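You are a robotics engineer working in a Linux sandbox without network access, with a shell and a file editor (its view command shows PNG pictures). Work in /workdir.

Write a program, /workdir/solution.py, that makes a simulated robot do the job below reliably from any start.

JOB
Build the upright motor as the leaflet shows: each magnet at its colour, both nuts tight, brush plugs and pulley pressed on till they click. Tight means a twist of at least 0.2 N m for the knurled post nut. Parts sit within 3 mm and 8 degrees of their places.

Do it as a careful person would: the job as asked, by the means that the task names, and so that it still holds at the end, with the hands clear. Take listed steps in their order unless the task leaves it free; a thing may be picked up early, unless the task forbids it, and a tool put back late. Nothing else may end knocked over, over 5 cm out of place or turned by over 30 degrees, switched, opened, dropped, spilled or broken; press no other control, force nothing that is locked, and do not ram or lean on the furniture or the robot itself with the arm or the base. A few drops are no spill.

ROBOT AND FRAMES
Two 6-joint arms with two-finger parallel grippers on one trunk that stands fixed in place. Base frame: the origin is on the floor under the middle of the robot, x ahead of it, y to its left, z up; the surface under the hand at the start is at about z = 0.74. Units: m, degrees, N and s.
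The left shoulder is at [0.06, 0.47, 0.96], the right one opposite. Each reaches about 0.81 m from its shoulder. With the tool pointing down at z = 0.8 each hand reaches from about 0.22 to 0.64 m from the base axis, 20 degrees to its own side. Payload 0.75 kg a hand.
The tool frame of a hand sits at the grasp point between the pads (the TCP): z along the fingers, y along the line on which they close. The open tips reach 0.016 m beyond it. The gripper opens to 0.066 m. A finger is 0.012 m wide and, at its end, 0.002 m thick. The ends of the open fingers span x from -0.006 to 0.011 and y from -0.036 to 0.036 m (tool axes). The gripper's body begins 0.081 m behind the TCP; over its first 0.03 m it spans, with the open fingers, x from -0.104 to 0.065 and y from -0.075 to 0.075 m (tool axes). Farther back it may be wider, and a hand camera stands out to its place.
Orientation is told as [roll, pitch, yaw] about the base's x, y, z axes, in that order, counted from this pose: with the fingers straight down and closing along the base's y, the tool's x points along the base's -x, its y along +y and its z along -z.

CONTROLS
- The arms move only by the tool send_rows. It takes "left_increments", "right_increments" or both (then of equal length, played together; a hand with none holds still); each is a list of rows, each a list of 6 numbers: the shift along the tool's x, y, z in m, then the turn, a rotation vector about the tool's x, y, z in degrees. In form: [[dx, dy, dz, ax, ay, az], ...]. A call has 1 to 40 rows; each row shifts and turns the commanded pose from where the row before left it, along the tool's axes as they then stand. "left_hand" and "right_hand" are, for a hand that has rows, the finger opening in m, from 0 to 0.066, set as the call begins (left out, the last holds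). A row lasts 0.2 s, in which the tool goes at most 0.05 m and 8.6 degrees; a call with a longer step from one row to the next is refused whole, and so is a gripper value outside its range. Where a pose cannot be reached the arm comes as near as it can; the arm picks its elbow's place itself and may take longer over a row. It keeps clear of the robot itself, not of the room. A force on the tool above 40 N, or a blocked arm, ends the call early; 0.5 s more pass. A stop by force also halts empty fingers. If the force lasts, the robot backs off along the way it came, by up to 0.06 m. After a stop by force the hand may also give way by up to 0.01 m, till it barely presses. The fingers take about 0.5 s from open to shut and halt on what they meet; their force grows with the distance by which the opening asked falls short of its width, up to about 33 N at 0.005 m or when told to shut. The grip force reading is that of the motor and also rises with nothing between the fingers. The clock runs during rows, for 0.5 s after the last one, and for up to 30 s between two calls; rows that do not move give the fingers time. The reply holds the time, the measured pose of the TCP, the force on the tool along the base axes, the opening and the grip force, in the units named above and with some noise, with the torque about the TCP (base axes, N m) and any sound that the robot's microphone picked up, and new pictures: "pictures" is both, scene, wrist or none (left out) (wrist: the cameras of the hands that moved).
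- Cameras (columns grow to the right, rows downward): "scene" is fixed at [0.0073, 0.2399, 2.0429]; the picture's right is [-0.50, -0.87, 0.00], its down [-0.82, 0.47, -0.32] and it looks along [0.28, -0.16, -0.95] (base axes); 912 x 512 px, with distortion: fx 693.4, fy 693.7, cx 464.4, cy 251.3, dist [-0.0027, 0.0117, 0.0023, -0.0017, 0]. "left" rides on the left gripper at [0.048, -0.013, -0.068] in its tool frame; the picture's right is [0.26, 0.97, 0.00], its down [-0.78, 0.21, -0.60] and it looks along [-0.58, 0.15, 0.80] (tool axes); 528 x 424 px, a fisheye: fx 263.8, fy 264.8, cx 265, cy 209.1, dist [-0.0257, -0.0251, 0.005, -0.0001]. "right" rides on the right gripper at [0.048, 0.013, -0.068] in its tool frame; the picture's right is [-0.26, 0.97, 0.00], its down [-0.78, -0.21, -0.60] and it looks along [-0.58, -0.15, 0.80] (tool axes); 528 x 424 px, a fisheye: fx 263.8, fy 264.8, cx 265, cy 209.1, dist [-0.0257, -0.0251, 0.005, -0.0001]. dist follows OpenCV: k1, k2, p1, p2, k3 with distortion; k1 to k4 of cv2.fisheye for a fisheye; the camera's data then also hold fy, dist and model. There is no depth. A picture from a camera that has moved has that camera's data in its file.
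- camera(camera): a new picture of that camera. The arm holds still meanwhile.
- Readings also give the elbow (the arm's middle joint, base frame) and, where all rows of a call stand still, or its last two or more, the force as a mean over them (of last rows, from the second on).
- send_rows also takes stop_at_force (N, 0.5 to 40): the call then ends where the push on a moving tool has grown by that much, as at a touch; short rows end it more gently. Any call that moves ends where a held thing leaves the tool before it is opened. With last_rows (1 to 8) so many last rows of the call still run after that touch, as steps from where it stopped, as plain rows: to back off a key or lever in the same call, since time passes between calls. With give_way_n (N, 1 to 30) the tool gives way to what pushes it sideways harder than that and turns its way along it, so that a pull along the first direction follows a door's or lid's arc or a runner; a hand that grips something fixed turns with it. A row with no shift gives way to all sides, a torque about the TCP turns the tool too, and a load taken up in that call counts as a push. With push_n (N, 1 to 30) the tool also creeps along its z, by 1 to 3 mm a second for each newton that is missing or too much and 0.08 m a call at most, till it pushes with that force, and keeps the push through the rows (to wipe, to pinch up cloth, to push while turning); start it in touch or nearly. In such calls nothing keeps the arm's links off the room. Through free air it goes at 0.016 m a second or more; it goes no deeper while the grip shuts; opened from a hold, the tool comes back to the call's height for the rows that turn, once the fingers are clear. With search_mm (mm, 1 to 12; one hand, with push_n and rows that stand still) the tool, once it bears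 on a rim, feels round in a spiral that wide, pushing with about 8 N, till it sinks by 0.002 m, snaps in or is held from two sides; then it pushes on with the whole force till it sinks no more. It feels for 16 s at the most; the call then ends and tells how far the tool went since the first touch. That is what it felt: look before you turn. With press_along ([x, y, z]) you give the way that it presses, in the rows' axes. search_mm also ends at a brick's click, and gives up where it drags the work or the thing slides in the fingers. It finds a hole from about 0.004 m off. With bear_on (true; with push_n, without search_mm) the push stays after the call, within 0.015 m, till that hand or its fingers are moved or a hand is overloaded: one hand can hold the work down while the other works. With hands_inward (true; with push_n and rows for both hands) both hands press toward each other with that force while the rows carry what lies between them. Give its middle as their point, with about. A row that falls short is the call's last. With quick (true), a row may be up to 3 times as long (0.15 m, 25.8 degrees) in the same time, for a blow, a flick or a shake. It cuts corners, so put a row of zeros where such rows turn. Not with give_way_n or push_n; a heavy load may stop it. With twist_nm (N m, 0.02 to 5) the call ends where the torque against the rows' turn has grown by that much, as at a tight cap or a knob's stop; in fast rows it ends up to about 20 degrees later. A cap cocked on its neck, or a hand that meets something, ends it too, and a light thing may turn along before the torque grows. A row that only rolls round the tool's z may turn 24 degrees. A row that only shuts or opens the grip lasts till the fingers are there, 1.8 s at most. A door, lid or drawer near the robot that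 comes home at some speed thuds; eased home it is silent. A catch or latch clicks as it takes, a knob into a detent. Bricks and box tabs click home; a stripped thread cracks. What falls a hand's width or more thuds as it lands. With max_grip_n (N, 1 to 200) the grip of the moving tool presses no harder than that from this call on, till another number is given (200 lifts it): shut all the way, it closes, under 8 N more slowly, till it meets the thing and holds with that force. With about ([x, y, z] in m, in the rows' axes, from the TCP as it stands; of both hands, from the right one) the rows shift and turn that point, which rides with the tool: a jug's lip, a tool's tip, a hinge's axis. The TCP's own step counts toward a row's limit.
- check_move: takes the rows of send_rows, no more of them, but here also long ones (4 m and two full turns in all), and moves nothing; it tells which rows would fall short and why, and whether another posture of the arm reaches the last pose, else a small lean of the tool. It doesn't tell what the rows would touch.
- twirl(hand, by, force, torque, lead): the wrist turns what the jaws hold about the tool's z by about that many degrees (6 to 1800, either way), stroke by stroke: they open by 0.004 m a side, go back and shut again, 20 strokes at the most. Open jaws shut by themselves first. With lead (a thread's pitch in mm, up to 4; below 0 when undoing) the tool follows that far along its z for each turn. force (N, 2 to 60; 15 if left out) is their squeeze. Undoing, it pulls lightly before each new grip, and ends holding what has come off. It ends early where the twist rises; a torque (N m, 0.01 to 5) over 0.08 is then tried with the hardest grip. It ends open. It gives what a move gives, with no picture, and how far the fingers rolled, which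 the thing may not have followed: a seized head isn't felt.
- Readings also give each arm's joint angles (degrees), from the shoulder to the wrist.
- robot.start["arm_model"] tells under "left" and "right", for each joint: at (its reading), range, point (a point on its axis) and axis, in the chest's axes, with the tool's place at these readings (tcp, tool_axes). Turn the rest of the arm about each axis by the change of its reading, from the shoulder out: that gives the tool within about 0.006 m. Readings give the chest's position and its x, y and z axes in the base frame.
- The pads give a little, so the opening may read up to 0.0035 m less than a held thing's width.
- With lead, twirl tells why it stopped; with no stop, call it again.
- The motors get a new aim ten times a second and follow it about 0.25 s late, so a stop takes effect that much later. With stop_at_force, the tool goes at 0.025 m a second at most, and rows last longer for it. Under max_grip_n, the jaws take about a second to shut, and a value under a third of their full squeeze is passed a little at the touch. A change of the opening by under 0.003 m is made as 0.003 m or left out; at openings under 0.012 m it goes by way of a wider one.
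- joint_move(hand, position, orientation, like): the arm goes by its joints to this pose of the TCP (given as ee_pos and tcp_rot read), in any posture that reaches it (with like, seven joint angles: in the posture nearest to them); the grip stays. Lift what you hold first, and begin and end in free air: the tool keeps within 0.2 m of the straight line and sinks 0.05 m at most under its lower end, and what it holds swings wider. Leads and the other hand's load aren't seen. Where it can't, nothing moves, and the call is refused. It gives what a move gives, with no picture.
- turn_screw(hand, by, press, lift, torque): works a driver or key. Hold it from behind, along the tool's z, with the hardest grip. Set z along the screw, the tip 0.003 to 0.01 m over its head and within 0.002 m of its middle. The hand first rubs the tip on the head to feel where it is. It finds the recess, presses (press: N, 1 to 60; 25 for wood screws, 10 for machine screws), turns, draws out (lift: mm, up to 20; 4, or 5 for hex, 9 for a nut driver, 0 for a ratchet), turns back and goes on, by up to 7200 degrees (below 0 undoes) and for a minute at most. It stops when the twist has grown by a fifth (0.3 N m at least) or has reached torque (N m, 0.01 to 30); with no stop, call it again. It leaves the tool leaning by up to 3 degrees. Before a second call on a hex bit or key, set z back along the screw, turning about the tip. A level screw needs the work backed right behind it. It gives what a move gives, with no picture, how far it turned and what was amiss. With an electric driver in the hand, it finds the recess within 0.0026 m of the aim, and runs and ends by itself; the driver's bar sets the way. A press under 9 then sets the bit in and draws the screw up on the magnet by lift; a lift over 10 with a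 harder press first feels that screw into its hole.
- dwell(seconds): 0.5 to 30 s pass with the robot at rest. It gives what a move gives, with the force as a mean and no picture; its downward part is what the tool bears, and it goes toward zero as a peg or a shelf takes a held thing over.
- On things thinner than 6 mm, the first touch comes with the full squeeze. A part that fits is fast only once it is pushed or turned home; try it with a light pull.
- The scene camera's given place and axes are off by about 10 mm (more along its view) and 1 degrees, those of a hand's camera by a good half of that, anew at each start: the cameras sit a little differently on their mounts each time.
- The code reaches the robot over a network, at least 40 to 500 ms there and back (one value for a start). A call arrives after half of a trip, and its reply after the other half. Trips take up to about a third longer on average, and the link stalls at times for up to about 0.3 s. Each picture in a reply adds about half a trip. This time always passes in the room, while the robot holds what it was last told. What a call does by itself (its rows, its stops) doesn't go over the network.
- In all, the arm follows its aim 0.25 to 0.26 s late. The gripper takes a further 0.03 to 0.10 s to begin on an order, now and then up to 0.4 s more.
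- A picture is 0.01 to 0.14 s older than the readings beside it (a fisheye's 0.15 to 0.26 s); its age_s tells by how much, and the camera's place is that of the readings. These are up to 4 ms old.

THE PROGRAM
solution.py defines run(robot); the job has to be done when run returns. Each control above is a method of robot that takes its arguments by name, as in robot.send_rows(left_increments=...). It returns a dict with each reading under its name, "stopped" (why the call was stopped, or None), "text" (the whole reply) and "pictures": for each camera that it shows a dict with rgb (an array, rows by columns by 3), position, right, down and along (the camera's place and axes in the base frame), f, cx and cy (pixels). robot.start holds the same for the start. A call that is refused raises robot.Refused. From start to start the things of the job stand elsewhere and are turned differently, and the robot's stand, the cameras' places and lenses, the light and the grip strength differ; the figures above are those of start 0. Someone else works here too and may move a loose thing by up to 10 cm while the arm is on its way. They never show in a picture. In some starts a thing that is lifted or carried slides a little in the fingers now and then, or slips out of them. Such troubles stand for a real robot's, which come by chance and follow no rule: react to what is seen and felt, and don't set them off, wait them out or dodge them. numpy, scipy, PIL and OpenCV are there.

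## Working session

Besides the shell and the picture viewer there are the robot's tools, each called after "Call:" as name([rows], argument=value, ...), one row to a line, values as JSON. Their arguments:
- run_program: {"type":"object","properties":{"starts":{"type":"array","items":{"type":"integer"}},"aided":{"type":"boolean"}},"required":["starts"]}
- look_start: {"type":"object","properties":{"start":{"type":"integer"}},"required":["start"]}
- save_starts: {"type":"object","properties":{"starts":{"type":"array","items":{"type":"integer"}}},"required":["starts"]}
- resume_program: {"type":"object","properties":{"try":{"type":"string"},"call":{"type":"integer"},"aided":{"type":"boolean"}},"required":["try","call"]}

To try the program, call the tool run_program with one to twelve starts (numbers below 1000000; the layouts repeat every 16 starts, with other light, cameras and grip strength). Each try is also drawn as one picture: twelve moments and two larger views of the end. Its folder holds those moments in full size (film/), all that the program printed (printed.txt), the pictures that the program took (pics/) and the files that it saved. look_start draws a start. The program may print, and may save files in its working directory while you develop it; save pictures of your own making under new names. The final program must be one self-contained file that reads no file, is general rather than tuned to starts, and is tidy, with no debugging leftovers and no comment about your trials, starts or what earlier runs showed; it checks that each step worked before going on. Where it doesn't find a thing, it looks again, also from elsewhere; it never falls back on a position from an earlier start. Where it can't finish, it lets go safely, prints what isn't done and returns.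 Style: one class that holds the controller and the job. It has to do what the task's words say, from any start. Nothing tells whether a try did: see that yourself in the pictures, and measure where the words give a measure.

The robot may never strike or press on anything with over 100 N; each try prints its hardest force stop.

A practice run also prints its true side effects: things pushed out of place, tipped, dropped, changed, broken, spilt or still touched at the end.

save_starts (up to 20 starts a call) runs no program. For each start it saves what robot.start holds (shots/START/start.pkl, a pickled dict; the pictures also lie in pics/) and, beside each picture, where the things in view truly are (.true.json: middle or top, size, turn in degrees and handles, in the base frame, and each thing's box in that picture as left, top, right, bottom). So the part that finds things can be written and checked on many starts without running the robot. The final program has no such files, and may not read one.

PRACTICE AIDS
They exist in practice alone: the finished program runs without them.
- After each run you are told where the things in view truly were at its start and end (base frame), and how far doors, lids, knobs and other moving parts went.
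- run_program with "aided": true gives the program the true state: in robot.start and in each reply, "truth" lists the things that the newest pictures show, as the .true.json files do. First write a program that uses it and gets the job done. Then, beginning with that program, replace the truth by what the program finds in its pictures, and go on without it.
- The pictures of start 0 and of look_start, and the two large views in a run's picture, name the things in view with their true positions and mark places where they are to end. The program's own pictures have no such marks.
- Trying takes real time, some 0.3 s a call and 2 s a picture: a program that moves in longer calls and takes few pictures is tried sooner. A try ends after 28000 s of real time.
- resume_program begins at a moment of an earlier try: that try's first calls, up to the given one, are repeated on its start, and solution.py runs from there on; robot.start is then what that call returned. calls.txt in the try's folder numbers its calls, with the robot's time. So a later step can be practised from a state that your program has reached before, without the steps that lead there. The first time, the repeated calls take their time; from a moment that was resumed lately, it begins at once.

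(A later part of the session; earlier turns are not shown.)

```bash
cd /workdir && cat src/g_handling.py
```

```text
    # ---------------------------------------------------------- taking and putting

    def reach_for(self, part, plan):
        """Brings the open fingers down on either side of a loose part, measuring it on the way."""
        hand, across = plan.hand, (part.pose @ plan.grip)[:3, 1]
        rise = apply(part.pose, part.kind.skin)[:, 2].max() - apply(part.pose @ plan.grip, FINGERTIP)[2] + 10
        above = shift(*rise * ([0, 0, 1] - across[2] * across) / (1 - across[2] ** 2))
        self.make_way_for(hand)
        self.travel(hand, self.reachable(hand, shift(z=28) @ above @ part.pose @ plan.grip), WIDE_OPEN)
        view = self.look(hand)
        self.confirm(part, view, 12)
        self.confirm_neighbours(part, view)
        part.failures.append(plan)  # until it has come off
        goal = part.pose @ plan.grip
        self.glide(hand, above @ goal, opening=self.free_opening(hand, goal, part))
        tolerance = np.clip((self.opening(hand) - part.width) / 6, 1.2, 2)
        self.settle(hand, above @ goal, tolerance)
        self.confirm(part, self.look(hand), 4)
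        goal = part.pose @ plan.grip
        sunk = self.table + 0.6 - apply(goal, skin_of(fingers(self.opening(hand))))[:, 2].min()
        goal[2, 3] += max(sunk, 0)
        self.glide(hand, goal, pace=4)
        if abs(across[2]) < 0.25:
            self.settle(hand, goal, tolerance, 2)
        else:  # the lower finger reaches under the part and would flick it away on the way up
            self.glide(hand, goal, pace=2)
        self.debug('at grasp', None, None, None, (to_six(invert(goal) @ self.tool(hand)), self.tool(hand)[2, 3] - goal[2, 3], sunk, self.opening(hand), self.reply[hand + '_wrist_force']))
        if self.tool(hand)[2, 3] > goal[2, 3] + 3.5:
            self.lift(hand, 30)
            self.lose(part, part.pose, 'is in the way of the fingers')
        if sunk > 0 and abs(across[2]) > 0.06:  # of two fingers at unlike heights, the lower one is to feel the table
            self.glide(hand, shift(z=-3) @ self.tool(hand))
            self.debug('felt', None, None, None, (self.tool(hand)[2, 3] - goal[2, 3], self.reply[hand + '_wrist_force']))

    def pick(self, part, plan):
        hand, arm = plan.hand, self.arms[plan.hand]
        part.pose, part.width = plan.start, plan.width
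        self.reach_for(part, plan)
        opening, tool = self.opening(hand), self.tool(hand)
        if self.squeeze(hand, 0, max_grip_n=200, may_stop=True):
            tool = self.tool(hand)
        self.debug('shut', None, None, None, (self.opening(hand), self.reply[hand + '_finger_force'], self.reply[hand + '_wrist_force']))
        if abs(self.opening(hand) + 1 - part.width) > min(4, part.width / 2 + 0.5):
            self.squeeze(hand, opening, may_stop=True)
            self.lose(part, part.pose, 'was not gripped well')
        grip = invert(part.pose) @ tool
        part.grip = invert(plan.swing) @ grip @ shift(y=(invert(grip) @ plan.grip)[1, 3])
        part.home, part.pose, arm.held = part.pose @ plan.swing, None, part
        part.struck, part.illusion = False, 0.0
        self.lift(hand, 30)
        self.refit_held(hand, self.look(hand))

    def let_go(self, hand, pose):
        arm = self.arms[hand]
        part, arm.held = arm.held, None
        part.pose = pose
        self.squeeze(hand, self.free_opening(hand, self.tool(hand), part))
        self.lift(hand, 36)

    def set_down(self, hand, pose):
        """Puts the held part on the table."""
        part = self.arms[hand].held
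        self.travel(hand, self.reachable(hand, shift(z=25) @ pose @ part.grip))
        self.refit_held(hand, self.look(hand))
        self.glide(hand, shift(z=8) @ pose @ part.grip)
        self.settle(hand, shift(z=8) @ pose @ part.grip, 2.0, 3)
        self.glide(hand, shift(z=-3) @ pose @ part.grip, pace=2)
        self.debug('set down', None, None, None, to_six(invert(pose) @ self.carried(hand)))
        self.let_go(hand, shift(*self.carried(hand)[:2, 3] - pose[:2, 3]) @ pose)

    def empty_hands(self):
        for hand, arm in self.arms.items():
            if arm.held:
                self.set_down(hand, self.place_for(hand))

    # ---------------------------------------------------------- putting a part in

    def over_seat(self, seat, mouth, height=0):
        """The true pose of a part on its way down to its seat, at a height over one of its mouths."""
        pose = shift(z=mouth.height + height - seat[2, 3]) @ seat @ shift(mouth.aside)
        result = self.foot @ pose
        if mouth.host:
            host = self.parts[mouth.host]
            result[:2, 3] = (host.pose @ invert(host.seat) @ pose)[:2, 3]
        return result

    def align(self, part, plan):
        """Holds the part just over its first mouth and measures both anew."""
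        hand, seat, mouth = plan.hand, plan.seat, part.mouths[0]
        self.travel(hand, self.reachable(hand, self.over_seat(seat, mouth, 18) @ part.grip, 594))
        for hover, tolerance in ((12, 2.5), (6, 1.2), (6, 1.2)):
            before = self.over_seat(seat, mouth, hover) @ part.grip
            self.settle(hand, before, tolerance, point=invert(part.grip)[:3, 3])
            view = self.look(hand)
            seen = self.refit_held(hand, view)
            if length(to_six(plan.grip @ invert(part.grip))[3:] * [1, 1, 1.2]) > 12:  # twisted, it may spring out
                raise RuntimeError(f'the {part.name} has turned between the fingers')
            self.refit_motor(view)
            if mouth.host:
                self.refit_host(self.parts[mouth.host], view)
            change = to_six(invert(before) @ self.over_seat(seat, mouth, hover) @ part.grip)
            if seen and hover == 6 and length(change) < 1.2:
                return
        if not seen:
            raise RuntimeError(f'the {part.name} cannot be made out between the fingers')

    def thread(self, hand, place, play, lift, doubt, pecks):
        """Pecks about a true point, ever deeper, until the held part's lower end sinks in or shifts in the fingers."""
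        arm, part, width = self.arms[hand], self.arms[hand].held, self.opening(hand)
        point, spots = invert(part.grip)[:3, 3], lattice((4.5, 4.5), (0.3, 0.3))
        sight = (self.tool(hand)[:3, :3] @ SIGHT)[:2]
        vague = (0.45 / (sight @ sight + 1e-6) + 0.4) * (spots @ sight) ** 2
        belief = np.exp(-0.5 * (length(spots) ** 2 - vague) / doubt ** 2)
        nearby = length(spots[:, None] - spots) < play
        q = self.aims(hand)
        for _ in range(3):
            self.bounce(hand, q, lift - 8)
            at = self.carried(hand)[:3, 3] - place
            self.debug('dry', None, None, None, at)
            if length(at[:2]) < 1.8:
                break
            q = self.steer(hand, q, point, np.r_[-0.7 * at[:2], 0])
        q = joints(arm.shoulder, shift(z=-5.2 - at[2]) @ arm.command)
        for _ in range(max(round(pecks * 0.9 / play), 3)):
            aim = spots[(nearby @ belief).argmax()]
            q = self.steer(hand, q, point, np.r_[0.7 * (aim - at[:2]), -0.4])
            self.bounce(hand, q, lift)
            if -2.3 < self.carried(hand)[2, 3] - place[2] < -1.1:
                self.send(hand, [joints(arm.shoulder, shift(z=-4) @ arm.command)], give_way_n=30)
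            at = self.carried(hand)[:3, 3] - place
            self.debug('peck', None, None, None, (place[2] - self.table, aim, at, self.reply[hand + '_wrist_force'], self.opening(hand)))
            if at[2] < -2.3:
                excess = at[:2] * max(1 - 0.7 * play / length(at[:2]), 0)
                part.grip = invert(shift(*-excess) @ self.carried(hand)) @ self.tool(hand)
                return True
            if abs(self.opening(hand) - width) > 0.5:
                break
            belief *= 1 - 0.8 * np.exp(-0.5 * (length(spots - at[:2]) / (0.6 * play)) ** 2)
        return False

    def lower(self, hand, goal):
        """Lowers the held part toward a true pose, and tells how far above it the part has stayed."""
        self.glide(hand, shift(*goal[:3, 3] - self.carried(hand)[:3, 3]) @ self.tool(hand), pace=3)
        self.debug('lower', None, None, None, (goal[2, 3] - self.table, self.carried(hand)[:3, 3] - goal[:3, 3], self.reply[hand + '_wrist_force']))
        return self.carried(hand)[2, 3] - goal[2, 3]

    def slide(self, hand, goal):
        """Steers the held part's lower end down a slant to a true point."""
        arm, start = self.arms[hand], self.carried(hand)[:3, 3]
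        for aim in np.linspace(start, goal, 9)[1:]:
            q = joints(arm.shoulder, shift(z=(goal[2] - start[2]) / 8) @ arm.command)
            way = 0.8 * (aim - self.carried(hand)[:3, 3]) * [1, 1, 0]
            self.send(hand, [self.steer(hand, q, invert(arm.held.grip)[:3, 3], way)])
            self.debug('slide', None, None, None, (aim[2] - self.table, self.carried(hand)[:3, 3] - aim, self.reply[hand + '_wrist_force']))

    def enter(self, hand, seat, doubt, pecks):
        """Takes the held part through its mouths and down to its seat. Tells whether it has got there."""
        part = self.arms[hand].held
        for mouth in part.mouths:
            depth = part.mouths[0].height - mouth.height
            if depth and self.lower(hand, self.over_seat(seat, mouth, 3)) > 6:
                return False
            lift = min(depth + 9, 27) if depth else 27
            place = self.over_seat(seat, mouth)[:3, 3]
            place[:2] -= polar(mouth.short, heading(place - self.arms[hand].shoulder))
            if not self.thread(hand, place, mouth.play, lift, doubt, pecks):
                return False
        if part.kind.drift:
            self.slide(hand, apply(self.foot @ seat, [part.kind.drift, 0, -1]))
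            return self.carried(hand)[2, 3] < self.table + KEY_TOP - 0.4
        return self.lower(hand, self.over_seat(seat, mouth, seat[2, 3] + part.kind.proud - 3 - mouth.height)) < 7

    def put_in(self, part, plan):
        hand = plan.hand
        for doubt, pecks in ((0.9, 5), (1.3, 6), (1.7, 8), (2.0, 8)):
            self.align(part, plan)
            if self.enter(hand, plan.seat, doubt, pecks) or self.clicked:
                break
            part.struck = True
        else:
            raise RuntimeError(f'the {part.name} does not go in')
        if part.kind.fastening == 'press':
            self.press(hand, apply(invert(part.grip), part.kind.hold), 25)
        part.fitted = True
        self.let_go(hand, self.foot @ shift(z=part.kind.proud) @ part.seat)
        self.check_seated(hand, part, part.kind.proud)

    def bring(self, part):
        """Takes a loose part to its seat, by way of the table where one carry will not do."""
        for _ in range(4):
            plan = self.plan_carry(part)
            self.pick(part, plan)
            if plan.seat is not None:
                self.put_in(part, plan)
                return
            self.set_down(plan.hand, plan.end @ plan.swing)
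            part.failures.pop()
        raise RuntimeError(f'the {part.name} gets no nearer to its place')

    # ---------------------------------------------------------- pressing home

    def press(self, hand, point, most):
        """Presses down ever harder at a point on the tool until something clicks, then eases off without pulling."""
        q, start = self.aims(hand), self.angles(hand)
        for force in range(5, most + 1, 5):
            if self.clicked or not self.send(hand, [self.loaded(hand, q, point, force)], rest=2, may_stop=True):
                break
            self.debug('press', None, None, None, (force, apply(invert(self.foot) @ self.tool(hand), point), self.reply[hand + '_wrist_force']))
        q = q + self.angles(hand) - start
        self.send(hand, [self.loaded(hand, q, point, rest) for rest in (force / 2, force / 4, 1.5)], may_stop=True)
        self.debug('eased', None, None, None, (apply(invert(self.foot) @ self.tool(hand), point), self.reply[hand + '_wrist_force']))

    def press_home(self, part):
        """Presses on a part with the fingertips; they straddle the shaft that comes through the pulley."""
        top, opening = [0, 0, 2 * part.kind.middle[2]], 9 if part.kind is PULLEY else 0
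        hand, tool = self.stance_over(part, apply(part.pose, top), opening)
        self.make_way_for(hand)
        self.travel(hand, self.reachable(hand, shift(z=30) @ tool), 40)
        self.gap_under(part, self.look(hand))
        tool = shift(*apply(part.pose, top) - apply(tool, TOE)) @ tool
        self.glide(hand, shift(z=9) @ tool, opening=opening)
        self.settle(hand, shift(z=9) @ tool, tries=7)
        self.glide(hand, shift(z=-2) @ tool, pace=2)
        self.press(hand, TOE, 45)
        self.lift(hand, 40)
        self.squeeze(hand, 40)
        self.check_seated(hand, part, 0)
        if not self.clicked:
            raise RuntimeError(f'the {part.name} has not clicked')

    # ---------------------------------------------------------- the nuts

    def nut_stance(self, hand, nut, height):
        """Tool pose with the wrist's axis through a nut and the fingertips at a height, as upright as the arm reaches."""
        shoulder, at = self.arms[hand].shoulder, apply(self.foot, [*nut.seat[:2, 3], height])
        lean = np.degrees(np.arcsin(max(length(at[:2] - shoulder[:2]) - 582, 0) / (WRIST_TO_TCP + FINGERTIP[2])))
        return shift(*at) @ turn('z', heading(at - shoulder)) @ turn('y', -lean) @ POINTING_DOWN @ shift(z=-FINGERTIP[2])

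    def leave_nut(self, hand, nut, why):
        self.squeeze(hand, NUT_OPENING + 6)
        self.lift(hand, 30)
        raise RuntimeError(f'the fingers {why} the {nut.name}')

    def wind_back(self, hand, nut, angle, point):
        """Opens, turns the wrist back to an angle and brings a point on the tool back into the nut."""
        for attempt in range(4):
            off = apply(self.tool(hand), point) - apply(self.foot @ nut.seat, [0, 0, 7.5])
            if attempt and length(off) < 2:
                break
            q = self.steer(hand, self.aims(hand), point, -0.5 * off)
            self.send(hand, [q], opening=NUT_OPENING)
            if self.roll(hand, angle - q[5], 23, wait=3 if attempt else 0, twist_nm=0.1):
                self.leave_nut(hand, nut, 'have caught on')
        self.debug('centred', None, None, None, (attempt, off))

    def tighten(self, hand, nut):
        """Turns a nut with the hardest grip, pressing down to hold the foot. Tells the highest twist that it has taken."""
        self.wind_back(hand, nut, -38, np.array([2.2, 0, 14]))
        self.roll(hand, 10, 4)
        friction, twists = self.wrist_torque(hand), [0.0]
        self.squeeze(hand, 0, max_grip_n=200)
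        q = self.aims(hand)
        self.send(hand, [self.loaded(hand, q, FINGERTIP, 6)], rest=2)
        self.debug('loaded', None, None, None, (self.opening(hand), apply(invert(self.foot) @ self.tool(hand), FINGERTIP), self.reply[hand + '_wrist_force']))
        while len(twists) < 12 and max(twists) < AMPLE_TWIST and self.opening(hand) > NUT.width - 4:
            self.roll(hand, 4.5, 1.6)
            twists.append(self.wrist_torque(hand) - friction)
        self.debug('twists', None, None, None, (self.reply[hand + '_finger_force'], friction, np.array(twists[1:]), apply(invert(self.foot) @ self.tool(hand), FINGERTIP)))
        self.send(hand, [np.r_[q[:5], self.angles(hand)[5]]], may_stop=True)
        self.squeeze(hand, NUT_OPENING)
        return max(twists)

    def run_down(self, hand, nut):
        """Turns a nut in strokes until it is down on the bridge: lightly at first, then firmly enough to feel it land."""
        arm, signs = self.arms[hand], 0
        for _ in range(16):
            self.wind_back(hand, nut, -140, np.array([0, 0, 16.0]))
            gap = self.gap_under(nut, self.look(hand))
            if gap == np.inf:
                self.check_seated(hand, nut, NUT.proud)
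                raise RuntimeError(f'the {nut.name} was out of sight')
            signs += gap < 0.3
            upward = arm.command[2, 3] - self.reading(hand)[2, 3] - 2.5
            if gap > NUT.proud - 1 and upward > 0:  # a nut that is not yet on its thread would rise with the arm
                self.send(hand, [joints(arm.shoulder, shift(z=-upward) @ arm.command)])
            grip, step, twist = (9, 14, 0.06) if gap > 2.8 else (24, 9, 0.08)
            stopped = self.roll(hand, 280, step, wait=7, opening=0, max_grip_n=grip, twist_nm=twist)
            if self.opening(hand) < NUT.width - 2.2:
                self.leave_nut(hand, nut, 'have slipped off')
            if stopped and gap < 2.5 or signs > 2:
                return
        raise RuntimeError(f'the {nut.name} does not run down')

    def screw_down(self, nut):
        hand = self.nearer_hand(nut.pose)
        self.make_way_for(hand)
        self.travel(hand, self.reachable(hand, self.nut_stance(hand, nut, 118), 594), NUT_OPENING)
        self.refit_motor(self.look(hand))
        self.glide(hand, self.nut_stance(hand, nut, 95), pace=4)
        self.settle(hand, self.nut_stance(hand, nut, 95), 1.5)
        self.roll(hand, -140 - self.aims(hand)[5], 23, wait=3)  # the arm sags onto its aim while the wrist turns
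        self.run_down(hand, nut)
        tight = any(self.tighten(hand, nut) >= twist for twist in (AMPLE_TWIST, 1.25 * TIGHT_TWIST, TIGHT_TWIST))
        self.lift(hand, 30)
        self.check_seated(hand, nut, 0)
        if not tight:
            raise RuntimeError(f'the {nut.name} is not tight')

    # ---------------------------------------------------------- the job

    def install(self, part):
        """Does one step of the leaflet, and begins it anew after a mishap. Tells whether it is done."""
        self.clicked = False
        for _ in range(9):
            try:
                self.empty_hands()
                self.find(part)
                if not part.fitted:
                    self.bring(part)
                if part.kind.fastening == 'screw':
                    self.screw_down(part)
                elif part.kind.fastening == 'press' and not self.clicked:
                    self.press_home(part)
                part.done, part.pose = True, self.foot @ part.seat
                return True
            except RuntimeError as mishap:
                print(f'{part.name}: {mishap}')
                self.debug('MISHAP', None, None, None, mishap)
        return False

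    def stand_clear(self):
        for _ in range(3):
            try:
                self.empty_hands()
                for hand in HANDS:
                    self.park(hand)
                return
            except RuntimeError as mishap:
                print(f'while standing clear: {mishap}')

    def build(self):
        to_do = [name for name, *_ in STEPS]
        while to_do and self.install(self.parts[to_do[0]]):
            self.debug('DONE', None, None, None, to_do[0])
            del to_do[0]
        self.stand_clear()
        print('Not done: ' + ', '.join(to_do) if to_do else 'The motor is built.')


def run(robot):
    MotorBuilder(robot).build()
```

```bash
cd /workdir && cat src/f_seeing.py
```

```text
    # ---------------------------------------------------------- finding things

    def debug(self, *a): pass

    def note_sighting(self, view, found):
        """Adds a fit of the motor if it is sound, then solves for the foot's place and for both arms' joint offsets."""
        self.sightings.pop((view.hand, *view.angles), None)
        if found.support < 0.7 - 0.08 * self.parts['ring'].fitted or found.seen < 60:
            return False
        self.sightings[(view.hand, *view.angles)] = invert(view.camera) @ found.pose, min(found.seen / 250, 1)

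        def unpack(x):
            return shift(*x[:3]) @ turn('z', x[3]), {'left': x[4:10], 'right': x[10:]}

        def errors(x):
            foot, offsets = unpack(x)
            terms = [(x[2] - TABLE_HEIGHT) / 1.5, x[4:10] / JOINT_OFFSET_SPREAD, x[10:] / JOINT_OFFSET_SPREAD]
            for (hand, *q), (seen, weight) in self.sightings.items():
                arm = self.arms[hand]
                error = to_six(invert(foot) @ forward(arm.shoulder, q + offsets[hand]) @ arm.mount @ seen)
                terms.append(weight * error / [0.5, 0.5, 0.5, 0.25, 0.25, 0.2])
            return np.hstack(terms)

        start = np.r_[found.pose[:3, 3], heading(found.pose[:2, 0]), self.arms['left'].offsets, self.arms['right'].offsets]
        foot, offsets = unpack(least_squares(errors, start, loss='soft_l1', f_scale=2).x)
        self.move_motor(foot)
        self.table = foot[2, 3]
        for hand in HANDS:
            self.arms[hand].offsets = offsets[hand]
        return True

    def move_motor(self, foot):
        for part in self.parts.values():
            if part.fitted:
                part.pose = foot @ invert(self.foot) @ part.pose
        self.foot = foot

    def find_foot(self, hand):
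        middle = np.array([430, 0]) if self.foot is None else self.foot[:2, 3]
        body, others = self.motor()
        riders = [(rider, invert(self.foot) @ pose) for rider, pose in others if self.on_motor(pose)]
        for offset in ((0, 0), (0, 130), (0, -130), (-100, 0), (100, 0)):
            view = self.look_at(hand, middle + offset, 290)
            found = spot_motor(view, body, self.table, riders)
            if self.foot is not None:
                found = max(found, fit_motor(view, body, self.foot, 8, others), key=lambda fitted: fitted.support)
            self.debug('spot', None, FOOT, found, hand)
            if self.note_sighting(view, found):
                return view
        raise RuntimeError('the motor foot is nowhere to be seen')

    def sight_motor(self, view, doubt):
        body, others = self.motor()
        found = fit_motor(self.situate(view), body, self.foot, doubt, others)
        self.debug('calibrate', None, FOOT, found, to_six(invert(self.foot) @ found.pose))
        return self.note_sighting(view, found)

    def survey(self, hand):
        """Pictures of this arm's side of the table. Those that show the foot tell how far the joints lie from their readings."""
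        round_foot = [((0, 0), 235, 0, 35, 50), ((0, 0), 235, 0, 35, -50), ((0, 0), 240, -20, 45, 0), ((0, 0), 240, 20, 25, 0)]
        veer = (0, 25, -25)[self.surveys % 3]
        round_table = [((x, HANDS[hand] * y), 250, 0, 17 + x // 20, veer)
                       for x, y in ((140, 60), (-140, 30), (-150, 130), (-140, 230), (0, 230), (140, 220))]
        views = [self.find_foot(hand)]
        for offset, *stance in round_foot + round_table:
            views.append(self.look_at(hand, self.foot[:2, 3] + offset, *stance))
            if not self.sight_motor(views[-1], 8) and len(views) < 6:
                self.sight_motor(views[-1], 18)
        if sum(self.sight_motor(view, 6) for view in views) < 5:
            raise RuntimeError('the motor foot is not seen in one place from all sides')
        return views

    def get_bearings(self):
        """Calibrates both arms and finds all loose parts."""
        loose = [part for part in self.parts.values() if not part.fitted]
        for part in loose:
            part.pose = part.last_seen = None
        self.oriented, self.sightings = False, {}
        views = self.survey('right') + self.survey('left')
        self.spot_parts([self.situate(view) for view in views], loose, self.foot[:2, 3] + [15, 15], (230, 315))
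        self.oriented, self.surveys = True, self.surveys + 1
        if self.area is None:
            places = [pose[:2, 3] for _, pose in self.scenery()]
            self.area = Delaunay(np.vstack([places, self.foot[:2, 3] + lattice((100, 150), (100, 150))]))

    def spot_parts(self, views, parts, middle, span):
        """Finds loose parts within a span round a place: the large ones first, and each standing or lying as usual first."""
        corner, size = middle - span, (2 * np.array(span) / CELL).astype(int)
        plan_at, guesses = cache(lambda height: edge_plan(views, corner, size, self.table + height)), {}
        for usual, part in product((True, False), sorted(parts, key=lambda part: -len(part.kind.skin))):
            kind, others = part.kind, self.scenery(part)
            rests = [rest for rest in kind.rests if usual == (is_lying(rest) == is_lying(kind.rests[0]))]
            rests += [shift(z=kind.sunk)] * bool(usual and kind.sunk)
            if not rests or not usual and guesses[part.name].merit > CERTAIN:
                continue
            free = np.ones(size, np.float32)
            for body, pose in others:
                if body is not BLOCK.body:
                    cells = ((apply(pose, skin_of(body))[:, :2] - corner) / CELL).astype(np.int32)
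                    cv2.fillConvexPoly(free, cv2.convexHull(cells[:, ::-1].copy()), 0)
            poses = [shift(*corner, self.table) @ pose for rest in rests for pose in likely_places(plan_at, free, kind, rest)]
            if not usual:
                place = [*apply(guesses[part.name].pose, kind.middle)[:2], self.table]
                poses += [pose for rest in rests for pose in ways_to_rest(views, kind, rest, place, others)]
            rated = [examine(views, kind, pose, others) for pose in poses]
            found = guesses[part.name] = max(rated if usual else [*rated, guesses[part.name]], key=lambda guess: guess.merit)
            self.debug('spotted', None, None, found, (part.name, found.merit, apply(invert(self.foot) @ found.pose, kind.middle), tilt(found.pose)))
            part.pose = found.pose if found.merit > LIKELY and not self.on_motor(found.pose) else None

    def spot_on_motor(self, part):
        """Looks for a part that may have dropped onto the motor, or even into its seat; if in doubt, on the table too."""
        views = [self.look_at(hand, self.foot[:2, 3], 225, *stance) for hand in HANDS for stance in ((-20, 40), (20, 20))]
        for view in views:
            self.refit_motor(view)
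        kind, others, back = part.kind, self.scenery(), invert(self.foot)
        poses = [shift(z=z) @ self.foot @ part.seat for z in (0, 5, 10)]
        poses += ways_to_perch(views, kind, [(body, pose) for body, pose in others if self.on_motor(pose)])
        found = max((examine(views, kind, pose, others, perched=True) for pose in poses), key=lambda guess: guess.merit)
        self.debug('perched', views[1], kind.body, found, (part.name, found.merit, apply(invert(self.foot) @ found.pose, kind.middle), tilt(found.pose)))
        if found.merit < CERTAIN:
            self.get_bearings()
        if found.merit > LIKELY and part.pose is None:
            part.pose = self.foot @ back @ found.pose
            part.fitted = any(lines_up(kind, part.seat, pose) and pose[2, 3] < part.seat[2, 3] + kind.proud + 2.6
                              for pose in equivalents(kind, [back @ found.pose])[0])

    def lose(self, part, near, how):
        part.pose, part.last_seen, part.fitted = None, near, False
        raise RuntimeError(f'the {part.name} {how}')

    def find(self, part):
        """Makes sure that the foot and this part are known, and looks for what has gone astray."""
        for lost in self.parts.values():
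            if self.oriented and lost.last_seen is not None:
                hand, near, lost.last_seen = self.nearer_hand(lost.last_seen), lost.last_seen[:2, 3], None
                views = [self.look_at(hand, near + offset, 225, slant=20)
                         for offset in ((50, 60), (50, -60), (-60, -60), (-60, 60))]
                self.spot_parts(views, [lost], near, (150, 150))
        if part.pose is None and self.oriented:
            self.spot_on_motor(part)
        if not self.oriented:
            self.get_bearings()
        if part.pose is None:
            raise RuntimeError(f'the {part.name} is nowhere to be seen')

    # ---------------------------------------------------------- measuring from near by

    def refit_loose(self, part, view, doubt):
        """Fits a loose part that lies within so many mm of where it was last seen."""
        others, middle = self.scenery(part), shift(*apply(part.pose, part.kind.middle))
        yaws = (0,) if turns_freely(part.kind, part.pose) else range(-9, 10, 3)
        poses = [middle @ turn('z', yaw) @ invert(middle) @ part.pose for yaw in yaws]
        poses = search(view, part.kind.body, poses, lattice((doubt, doubt, 0), (doubt / 10, doubt / 10, 1)), 1.2, others)
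        return fit_resting([view], part.kind, poses[:3], others, 1.0)

    def confirm(self, part, view, doubt):
        """Measures a loose part anew. Seen from low down, a small shift is rather put down to the table's height."""
        found = self.refit_loose(part, view, doubt)
        self.debug('rest', view, part.kind.body, found, (part.name, to_six(invert(part.pose) @ found.pose)))
        if found.support < 0.55:
            self.lose(part, part.pose, 'is not where it was')
        before, now = (apply(pose, part.kind.middle) for pose in (part.pose, found.pose))
        sight = now - view.camera[:3, 3]
        trust = sight / np.square([doubt / 4, doubt / 4, 0.7])
        part.pose = shift(*sight * (trust @ (before - now)) / (trust @ sight)) @ found.pose

    def confirm_neighbours(self, part, view):
        """Checks that the loose things in plain sight round a part have not been moved."""
        for other in self.parts.values():
            if other is not part and other.pose is not None and not other.fitted:
                skin = apply(other.pose, other.kind.skin)
                if length(skin.mean(0) - view.camera[:3, 3]) < 260 and in_sight(view, skin, self.scenery(other)).mean() > 0.8:
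                    found = self.refit_loose(other, view, 6)
                    self.debug('neighbour', None, None, found, other.name)
                    if found.support < 0.35:
                        self.lose(other, other.pose, 'is not where it was')

    def fit_held(self, hand, view, loosened):
        """Fits the part between the fingers, in which it only turns when it has been loosened.

        The picture tells little of its distance, so that is kept unless the part has slid up or down.
        """
        part, expected, others = self.arms[hand].held, self.carried(hand), self.scenery()
        body, pivot = part.kind.body, self.tool(hand) @ shift(*FINGERTIP) @ turn('y', heading(SIGHT[::-2]))
        angles, play = (range(-18, 19, 3), 2) if loosened else ((0,), 0.05)

        def change(found):
            return to_six(invert(pivot) @ found.pose @ invert(expected) @ pivot)

        def merit(found):
            return found.seen * (found.support - 0.3 - length(change(found) * [1, 2, 1, 0.5, 0.5, 0.5]) / 90)

        hold, swivel = shift(*part.kind.hold), part.kind.swivel
        poses = [pivot @ turn('y', angle) @ invert(pivot) @ expected @ hold @ turn('z', yaw) @ invert(hold)
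                 for angle in angles for yaw in range(-swivel, swivel + 1, 5)]
        poses = search(view, body, poses, lattice((5, 2, 8), (0.5, 0.5, 1)) @ pivot[:3, :3].T, 1.0, others)
        spread = [1.5, 0.5, 1.5, play + 0.3 + swivel / 15, play, play + 0.5 + swivel / 10]
        found = max((fit([view], body, pose, spread, others, frame=pivot) for pose in (expected, *poses[:5])), key=merit)
        moved, up = change(found)[:3] - [0, 0, part.illusion], pivot[2, :3]
        trust = up / np.square([0.4, 2, max(0.8, 42 / np.ptp(part.kind.skin[:, 0]))])
        slide, noise = trust @ moved / (trust @ up), max(2.2, 3.5 / np.sqrt(trust @ up))
        slide *= slide < -noise or loosened and slide > noise
        if found.seen:
            ray = visible_edges(view, body, found.pose, others)[0].mean(0) - view.camera[:3, 3]
            found.pose = shift(*ray * (slide * up[2] - change(found)[2]) / (ray @ pivot[:3, 2])) @ found.pose
        found.illusion = np.clip(part.illusion + 0.5 * (moved[2] - slide * up[2]), -2, 2)
        self.debug('held', view, body, found, (change(found), 'loose', moved, 'slide', slide, loosened))
        return found

    def refit_held(self, hand, view):
        """Measures how the part sits between the fingers, and tells whether it could be made out."""
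        part = self.arms[hand].held
        found = self.fit_held(hand, view, part.struck)
        if found.support < 0.65 and not part.struck:
            turned = self.fit_held(hand, view, True)
            found = turned if turned.support > found.support + 0.12 else found
        if found.support > 0.45:
            part.grip, part.illusion = invert(found.pose) @ self.tool(hand), found.illusion
        view.obstacles.append((part.kind.body, self.carried(hand)))
        return found.support > 0.45

    def refit_motor(self, view):
        """Measures the foot anew, and takes the fitted parts along with it."""
        body, others = self.motor()
        level = shift(*self.foot[:2, 3], self.table) @ turn('z', heading(self.foot[:2, 0]))
        for doubt, yaws in ((4, (0,)), (12, range(-4, 5, 2)), (24, range(-15, 16, 3))):
            shifts = lattice((doubt, doubt, 0), (doubt / 16, doubt / 16, 1))
            pose = search(view, body, [level @ turn('z', yaw) for yaw in yaws], shifts, 1.2, others)[0]
            found = fit([view], body, pose, [2, 2, 0.3, 0.05, 0.05, 1], others)
            self.debug('foot', view if found.support < 0.7 else None, body, found, to_six(invert(self.foot) @ found.pose))
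            if found.seen < 50:
                return
            if found.support > 0.6:
                self.move_motor(found.pose)
                return
        if found.support < 0.45 and found.seen > 100:
            self.oriented = False
            raise RuntimeError('the motor foot is not where it was')

    def refit_host(self, part, view):
        """Measures how a fitted part lies within its play."""
        seat, others = self.foot @ part.seat, self.scenery(part)
        play, lean = (0.2, 1) if part.kind is ARMATURE else (1, 0)
        poses = [seat @ from_six([0, 0, 0, *angles]) for angles in lattice((lean, lean, 0), (1, 1, 1))]
        poses = search(view, part.kind.body, poses, lattice((2 * play, 2 * play, 0), (0.4, 0.4, 1)), 1.0, others)
        spread = [play, play, 0.3, lean + 0.05, lean + 0.05, 1 if part.kind is BRIDGE else 0.01]
        found = best_fit([view], part.kind.body, [part.pose, *poses[:3]], spread, others, prior=seat)
        self.debug('host', view, part.kind.body, found, (part.name, to_six(invert(seat) @ found.pose)))
        if found.support > 0.6 and found.seen > 40 and tilt(found.pose) < 1.6:
            part.pose = found.pose

    def gap_under(self, part, view):
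        """Measures how far above its seat a part stands in the motor; infinite if it is not seen there."""
        self.refit_motor(view)
        seat, others = self.foot @ part.seat, self.scenery(part)
        poses = [search(view, part.kind.body, [shift(z=z) @ seat], lattice((2, 2, 1), (0.5, 0.5, 1)), 1.0, others)[0]
                 for z in (0, 3, 6, 9)]
        spread = [0.4, 0.4, 3, 2, 2, 0.01 if part.kind.spins is ALL_ROUND else 4]
        found = best_fit([view], part.kind.body, poses, spread, others, prior=seat)
        self.debug('placed', view, part.kind.body, found, to_six(invert(seat) @ found.pose))
        if found.support < 0.62 or found.seen < 20 or not lines_up(part.kind, seat, found.pose):
            return np.inf
        part.pose = found.pose
        return found.pose[2, 3] - seat[2, 3]

    def check_seated(self, hand, part, proud):
        """Checks from where the hand is, and if need be from elsewhere, that a part is down on its seat."""
        gap = self.gap_under(part, self.look(hand))
        for bearing in (-15, 20):
            if gap > proud + 2.6:
                gap = min(gap, self.gap_under(part, self.look_at(hand, self.foot[:2, 3], 215, bearing, 40)))
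        if gap == np.inf:
            self.lose(part, self.foot, 'is not on its seat')
        if gap > proud + 2.6:
            part.fitted = False
            raise RuntimeError(f'the {part.name} stands {gap:.0f} mm above its seat')
```

```bash
cd /workdir && cat src/d_parts.py; sed -n 68,80p src/b_shapes.py
```

```text
# ------------------------------------------------------------------ the parts
# A part's frame has its origin under its middle and z upward as it sits in the motor.

ALL_ROUND, TWO_WAYS = range(0, 360, 15), (0, 180)
UPRIGHT = np.eye(4)
MAGNET_CHORD = 13.4


def on_side(height, middle, way=90):
    return shift(z=height) @ turn('y', way) @ shift(z=-middle)


def upside_down(height):
    return shift(z=height) @ turn('x', 180)


def is_lying(pose):
    return abs(pose[2, 2]) < 0.7


def kind_of(body, colour, width, hold, rests, spins=ALL_ROUND, bearings=(0,), raised=3, spare_holds=(), skews=(0,),
            rolls=(0,), flips=False, swivel=0, sunk=0, blind=0, entry=UPRIGHT, drift=0, proud=0, fastening=None):
    """Describes a kind of part.

    colour: in logs against the table. width, hold, bearings: the span, the point and the directions that the
    fingertips take; on a lying part the point is raised. spare_holds: other widths and points that will do to move it
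    about, each with the angle by which it swings round as the fingers shut. skews: sideways leans of the hand for that.
    rests: its poses on the table, the usual one first. rolls: how far it may lie rolled over from level.
    spins, flips: the turns that change nothing. swivel: how far it may twist about its z between the fingers.
    sunk: its height when it stands in the parts block. blind: up to this angle from above, it hides its own way in.
    entry: how it is tilted on that way. drift: how far it is led past its seat, along its x, so that a wall guides it.
    proud: how far it stands above its seat until it is fastened.
    """
    skin = skin_of(body)
    return Record(body=body, skin=skin, colour=colour, width=width, hold=np.array(hold, float), rests=rests, spins=spins,
                  bearings=bearings, raised=raised, spare_holds=spare_holds, skews=skews, rolls=rolls, flips=flips,
                  swivel=swivel, sunk=sunk, blind=blind, entry=entry, drift=drift, proud=proud, fastening=fastening,
                  middle=(skin.min(0) + skin.max(0)) / 2)


def magnet(colour):
    """A magnet's origin lies between its lower tips. It goes in with its lower end first along the ring's wall."""
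    on_its_back = shift(0, -4, 25.1) @ turn('x', 12) @ on_side(-MAGNET_CHORD, 19.3)
    return kind_of([prism(25.1, 0, 38.6, at=(-MAGNET_CHORD, 0), bore=19.75, arc=(-47.2, 47.2), vivid=True)], colour, 36.8,
                   (3.7, 0, 31), [shift(-5.9), on_its_back, on_side(0, 19.3, -90)], (0,), TWO_WAYS,
                   skews=(0, 10, -10), rolls=(0, 12, -12), flips=True, swivel=15, entry=turn('y', -13), drift=5)


RING = kind_of([prism(28.6, 0.4, 31, bore=25.65, edges='bottom sides', step=2),
                prism(28.05, 31, 32.4, bore=25.65, edges='top', step=2)],
               (-0.46, -0.46, -0.47), 58, (0, 0, 16), [UPRIGHT, on_side(29, 16)], flips=True)
RED_MAGNET, BLUE_MAGNET = magnet((-0.35, -0.95, -1.0)), magnet((-0.9, -0.74, -0.37))
ARMATURE = kind_of([prism(2, 0, 12.8, edges='sides'), prism(17.8, 12.8, 41.3), prism(18, 44.1, 51.2),
                    prism(4.4, 51.2, 51.7, edges='top'), prism(2.9, 51.2, 85, edges='top sides', step=1),
                    prism(1.9, 85, 96.5, edges='sides', step=1), prism(1.05, 96.5, 98, edges='top')],
                   (-0.4, -0.55, -0.62), 36, (0, 0, 42.5), [UPRIGHT, on_side(18, 45)], sunk=9.2)
COLLAR = kind_of([prism(7.3, 0, 8.2, bore=3.5, step=1)], (0.13, 0.18, 0.29), 15, (0, 0, 1.7), [UPRIGHT, on_side(7.4, 3.9)],
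                 flips=True)
BRIDGE = kind_of([prism(8, 0, 8, half=(58, 14), step=2,
                        holes=[(0, 0, 3.6), (14.5, 0, 3.1), (-14.5, 0, 3.1), (POST_Y, 0, 3.7), (-POST_Y, 0, 3.7)])],
                 (-0.36, -0.72, -0.77), 28, (0, 0, 1.7), [UPRIGHT], TWO_WAYS,
                 spare_holds=[(28, (side * x, 0, 1.7), swing) for side in (1, -1) for x, swing in ((22, 0), (45, 0), (48, 10), (48, -10))],
                 skews=(0, 4, -4, 7, -7, 10, -10), blind=27)
NUT = kind_of([prism(6.4, -0.3, 3.5, bore=3.2, edges='bottom hole', step=1), prism(12.1, 3.5, 13, bore=3.2, step=1)],
              (0.1, 0.11, 0), 24.2, (0, 0, 3.8), [UPRIGHT, on_side(12.1, 8), upside_down(13)], proud=5.5, fastening='screw')
PLUG = kind_of([prism(1.3, 0, 2, edges='bottom', step=1), prism(2.55, 2, 17.2, edges='sides', step=1),
                prism(6.4, 17.2, 29.8, edges='bottom sides', step=1), prism(5.9, 29.8, 30.3, edges='top', step=1),
                prism(3.15, 30.3, 31, edges='top', step=1)],
               (-0.87, -0.88, -0.87), 13, (0, 0, 20), [on_side(6.4, 15.5), upside_down(31)], raised=5,
               spare_holds=[(5.1, (0, 0, 9), 0)], sunk=5.3, blind=23, proud=1.3, fastening='press')
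PULLEY = kind_of([prism(14.1, 0.4, 2.4, edges='bottom sides', step=1.2), prism(11, 2.4, 9.6, edges=''),
                  prism(14.1, 9.6, 11.3, edges='bottom sides', step=1.2), prism(13.5, 11.3, 12, bore=2.7, edges='top', step=1.2)],
                 (0.14, 0.04, -0.6), 28, (0, 0, 1.7), [UPRIGHT, on_side(14.1, 6)], raised=4.3, flips=True, proud=1,
                 fastening='press')
BLOCK = kind_of([prism(0, 0, 22, half=(25, 62), step=3, holes=[(0, 33, 5.5), (0, -13.5, 3.2), (0, -46, 3.2)])],
                (0.01, -0.1, -0.28), 50, (0, 0, 11), [UPRIGHT], (0,))

FINGERTIP, TOE = np.array([3.3, 0, 16]), np.array([7.0, 0, 16])
SIGHT = np.array([-0.47, 0, 0.88])  # from the hand's camera to the fingertips
KEY_TOP, BRIDGE_TOP, SHOULDER, SHAFT_TOP = 22.6, 83.0, 99.5, 112.5


def mouth_at(height, play, host=None, aside=0, short=0):
    """An opening that a part's lower end has to find, on a fitted host or on the foot.

    It is best met aside of its middle along the part's x, and short of it as seen from the arm's shoulder.
    """
    return Record(height=height, play=play, host=host, aside=aside, short=short)


# The leaflet's steps: name, kind, seat on the foot, and the mouths on the way down.
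MAGNET_MOUTHS = [mouth_at(45.8, 2.2, 'ring', aside=-2)]
STEPS = (
    ('ring', RING, shift(z=13.8), [mouth_at(KEY_TOP, 1.3)]),
    ('red magnet', RED_MAGNET, turn('z', 90) @ shift(MAGNET_CHORD, 0, 16.4), MAGNET_MOUTHS),
    ('blue magnet', BLUE_MAGNET, turn('z', -90) @ shift(MAGNET_CHORD, 0, 16.4), MAGNET_MOUTHS),
    ('armature', ARMATURE, shift(z=14.5), [mouth_at(42.4, 2.0), mouth_at(23, 0.9, short=1.1)]),
    ('collar', COLLAR, shift(z=66.3), [mouth_at(SHAFT_TOP, 2.0, 'armature'), mouth_at(SHOULDER, 0.9, 'armature')]),
    ('bridge', BRIDGE, shift(z=75) @ turn('z', 90),
     [mouth_at(SHAFT_TOP, 1.5, 'armature'), mouth_at(SHOULDER, 0.9), mouth_at(STUD_TOP, 0.9)]),
    ('left nut', NUT, shift(0, POST_Y, BRIDGE_TOP), [mouth_at(STUD_TOP + 0.8, 0.9)]),
    ('right nut', NUT, shift(0, -POST_Y, BRIDGE_TOP), [mouth_at(STUD_TOP + 0.8, 0.9)]),
    ('left plug', PLUG, shift(0, 14.5, 66.4), [mouth_at(BRIDGE_TOP, 0.8, 'bridge')]),
    ('right plug', PLUG, shift(0, -14.5, 66.4), [mouth_at(BRIDGE_TOP, 0.8, 'bridge')]),
    ('pulley', PULLEY, shift(z=SHOULDER), [mouth_at(SHAFT_TOP, 1.0)]))


def turns_freely(kind, pose):
    return kind.spins is ALL_ROUND and not is_lying(pose)


def yaws_of(kind, rest, step):
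    """The turns on the table that make a part in this rest look different."""
    return (0,) if turns_freely(kind, rest) else range(0, 180 if kind.spins is TWO_WAYS else 360, step)


def lines_up(kind, seat, pose, lenience=1.0):
    """Whether a pose lies straight over a seat."""
    off = to_six(invert(seat) @ pose)
    spin = 0 if kind.spins is ALL_ROUND else off[5]
    return length(off[:2]) < 2.6 * lenience and np.hypot(length(off[3:5]), spin) < 7 * lenience


def carries_for(kind, toppled):
    """The ways to hold a part: hand, tool pose in the part's frame, width, and whether that will do to put it in.

    A lying part is taken with the fingertips past its widest line.
    """
    holds = [(kind.width, kind.hold + [0, 0, kind.raised * toppled], 0), *kind.spare_holds]
    leans = [side * lean for side in (1, -1) for lean in (35, 40, 45, 50, *range(60, 141, 10))] if toppled else range(-55, 56, 5)
    rolls = kind.rolls if toppled else (0,)
    for hand, lean, bearing, roll, hold, skew in product(HANDS, leans, kind.bearings, rolls, holds, kind.skews):
        width, at, swing = hold[0], shift(*hold[1]), hold[2]
        depth = 2.2 + 2.8 * np.sin(np.radians(lean)) ** 8 + abs(roll) / 4 if toppled else 0
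        grip = at @ turn('z', bearing + roll + swing) @ turn('x', skew) @ turn('y', -lean) @ POINTING_DOWN @ shift(*[0, 0, depth] - FINGERTIP)
        yield Record(hand=hand, grip=grip, width=width, swing=at @ turn('z', swing) @ invert(at), clumsy=1 + abs(swing) / 3,
                     exact=hold is holds[0] and not skew and (toppled or abs(lean) <= 40))


def equivalents(kind, poses, skews=(0,)):
    """For each of the poses, all those that look the same and can be gripped as well."""
    lying = is_lying(poses[0])
    spins = np.add.outer(TWO_WAYS, skews).ravel() if lying and kind.spins is ALL_ROUND else kind.spins
    flips = [UPRIGHT, upside_down(2 * kind.middle[2])] if lying and kind.flips else [UPRIGHT]
    return np.array(poses)[:, None] @ np.array([turn('z', spin) @ flip for spin in spins for flip in flips])


def clearance(body, pose, cloud):
    """About how far a body of convex solids stays from a cloud of points."""
    local = apply(invert(pose), cloud[length(cloud - pose[:3, 3]) < 200])
    return min((local @ solid.planes[:, :3].T + solid.planes[:, 3]).max(1).min(initial=50) for solid in body)


def fit_resting(views, kind, poses, others, unevenness=0.3):
    """Fits a part that rests on the table, starting from each of the poses."""
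    frame = shift(*apply(poses[0], kind.middle))
    spread = [2, 2, unevenness, 0.02, 0.02, 0.01 if turns_freely(kind, poses[0]) else 4]
    return best_fit(views, kind.body, poses, spread, others, frame=frame)


def likely_places(plan_at, free, kind, rest):
    """The poses of a resting part, from the plans' corner, at which its edges match best."""
    scores, ways = np.zeros(free.shape, np.float32), np.zeros(free.shape)
    for yaw in yaws_of(kind, rest, 6):
        score = match_on_plan(plan_at, kind.body, turn('z', yaw) @ rest) * free
        ways[score > scores], scores = yaw, np.maximum(scores, score)
    for _ in range(5):
        i, j = np.unravel_index(scores.argmax(), scores.shape)
        cv2.circle(scores, (int(j), int(i)), 8, 0, -1)
        yield shift(CELL * i, CELL * j) @ turn('z', ways[i, j]) @ rest


def clearest(views, kind, pose, others):
    """The views, by how well they show a part; the best one first."""
    points = apply(pose, kind.skin[::5])
    return sorted(views, key=lambda view: -in_sight(view, points, others).mean() ** 2 / length(view.camera[:3, 3] - pose[:3, 3]))


def ways_to_rest(views, kind, rest, place, others):
    """For each way that a part in this rest may point, the pose near a place that matches the clearest view best."""
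    poses = [shift(*place) @ turn('z', yaw) @ rest for yaw in yaws_of(kind, rest, 10)]
    view = clearest(views, kind, poses[0], others)[0]
    return search(view, kind.body, poses, lattice((18, 18, 0), (1.2, 1.2, 1)), 1.2, others)


def relief(bodies, points):
    """The heights of upright bodies over points on the table."""
    return np.max([np.where(within(solid, apply(invert(pose), points)[:, :2] - solid.at, -0.5), pose[2, 3] + solid.high, points[:, 2])
                   for body, pose in bodies for solid in body], 0)


def ways_to_perch(views, kind, motor):
    """The poses in which a part that has dropped onto the motor, and lies there at a slant, matches the pictures best."""
    foot, span, spots = motor[0][1], 150, lattice((50, 70), (2, 2)).astype(int)
    heights = relief(motor, apply(foot, lattice((span, span, 0), (1, 1, 1)))).reshape(2 * span + 1, -1) - foot[2, 3]
    maps, step = [edge_maps(view, 2.0, kind.body[0].vivid) for view in views], min(int(400 / np.ptp(kind.skin)), 24)
    slants = [from_six([0, 0, 0, *angles]) for angles in lattice((42, 42, 0), (14, 14, 1)) if length(angles) < 45]
    poses = [slant @ turn('z', yaw) @ kind.rests[0] for slant in slants for yaw in yaws_of(kind, kind.rests[0], step)]
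    poses += [turn('z', yaw) @ rest for rest in kind.rests[1:] for yaw in yaws_of(kind, rest, step)]
    poses += [slant for slant in slants if is_lying(kind.rests[0])]
    scores, ways = np.zeros(len(spots)), np.zeros((len(spots), 4, 4))
    for pose in poses:
        pose = shift(*-apply(pose, kind.middle)) @ pose
        skin = apply(pose, kind.skin[::len(kind.skin) // 150 + 1])
        i, j = (spots[:, None] + skin[:, :2].round().astype(int) + span).T
        shifts = np.c_[spots, (heights[i, j] - skin[:, 2:]).max(0)] @ foot[:3, :3].T
        score = sum(match_edges(view, edges, kind.body, foot @ pose, shifts, (), 40) for view, edges in zip(views, maps))
        better = score > scores
        scores[better], ways[better] = score[better], foot @ pose
        ways[better, :3, 3] += shifts[better]
    for _ in range(20):
        best = scores.argmax()
        scores[length(spots - spots[best]) < 5] = 0
        yield ways[best]


def examine(views, kind, pose, others, perched=False):
    """Fits a loose part in the views that show it best, and rates it by its edges and its colour."""
    views = clearest(views, kind, pose, others)[:4]
    if perched:
        spread = [4, 4, 4, 9, 9, 0.01 if turns_freely(kind, pose) else 9]
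        pose = fit(views, kind.body, pose, spread, others, frame=shift(*apply(pose, kind.middle)), reaches=(6, 5, 4, 3, 2)).pose
    found = fit_resting(views, kind, [pose], others)
    tints = [colour for colour in (tint(view, kind.body, found.pose, others) for view in views) if colour is not None]
    off = np.median(tints, 0) - kind.colour + 0.25 * perched if len(tints) > 1 else np.full(3, 9.0)
    hue, hue_off = kind.colour - np.mean(kind.colour), off - off.mean()
    hue_off -= hue * np.clip(hue_off @ hue / (hue @ hue), 0, 1)  # colours are deeper in the shade
    found.merit = found.support * found.seen / (found.seen + 8) - (1 + perched) * hue_off @ hue_off - off.mean() ** 2 / 2
    return found


def placed(solid, pose):
    """A whole prism at a pose that is turned about z by right angles only."""
    def flat(x, y):
        return apply(pose, [x, y, 0])[:2]

    yaw, lines = heading(pose[:2, 0]), solid.lines
    return Record(**vars(solid) | dict(
        at=flat(*solid.at), core=np.abs(pose[:2, :2] @ solid.core), low=solid.low + pose[2, 3], high=solid.high + pose[2, 3],
        holes=[(*flat(x, y), r) for x, y, r in solid.holes], corners=[(flat(*at), a + yaw, b + yaw) for at, a, b in solid.corners],
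        skin=apply(pose, solid.skin), lines=np.c_[apply(pose, lines[:, :3]), lines[:, 3:6] @ pose[:3, :3].T, lines[:, 6]]))


def within(solid, points, pad):
```

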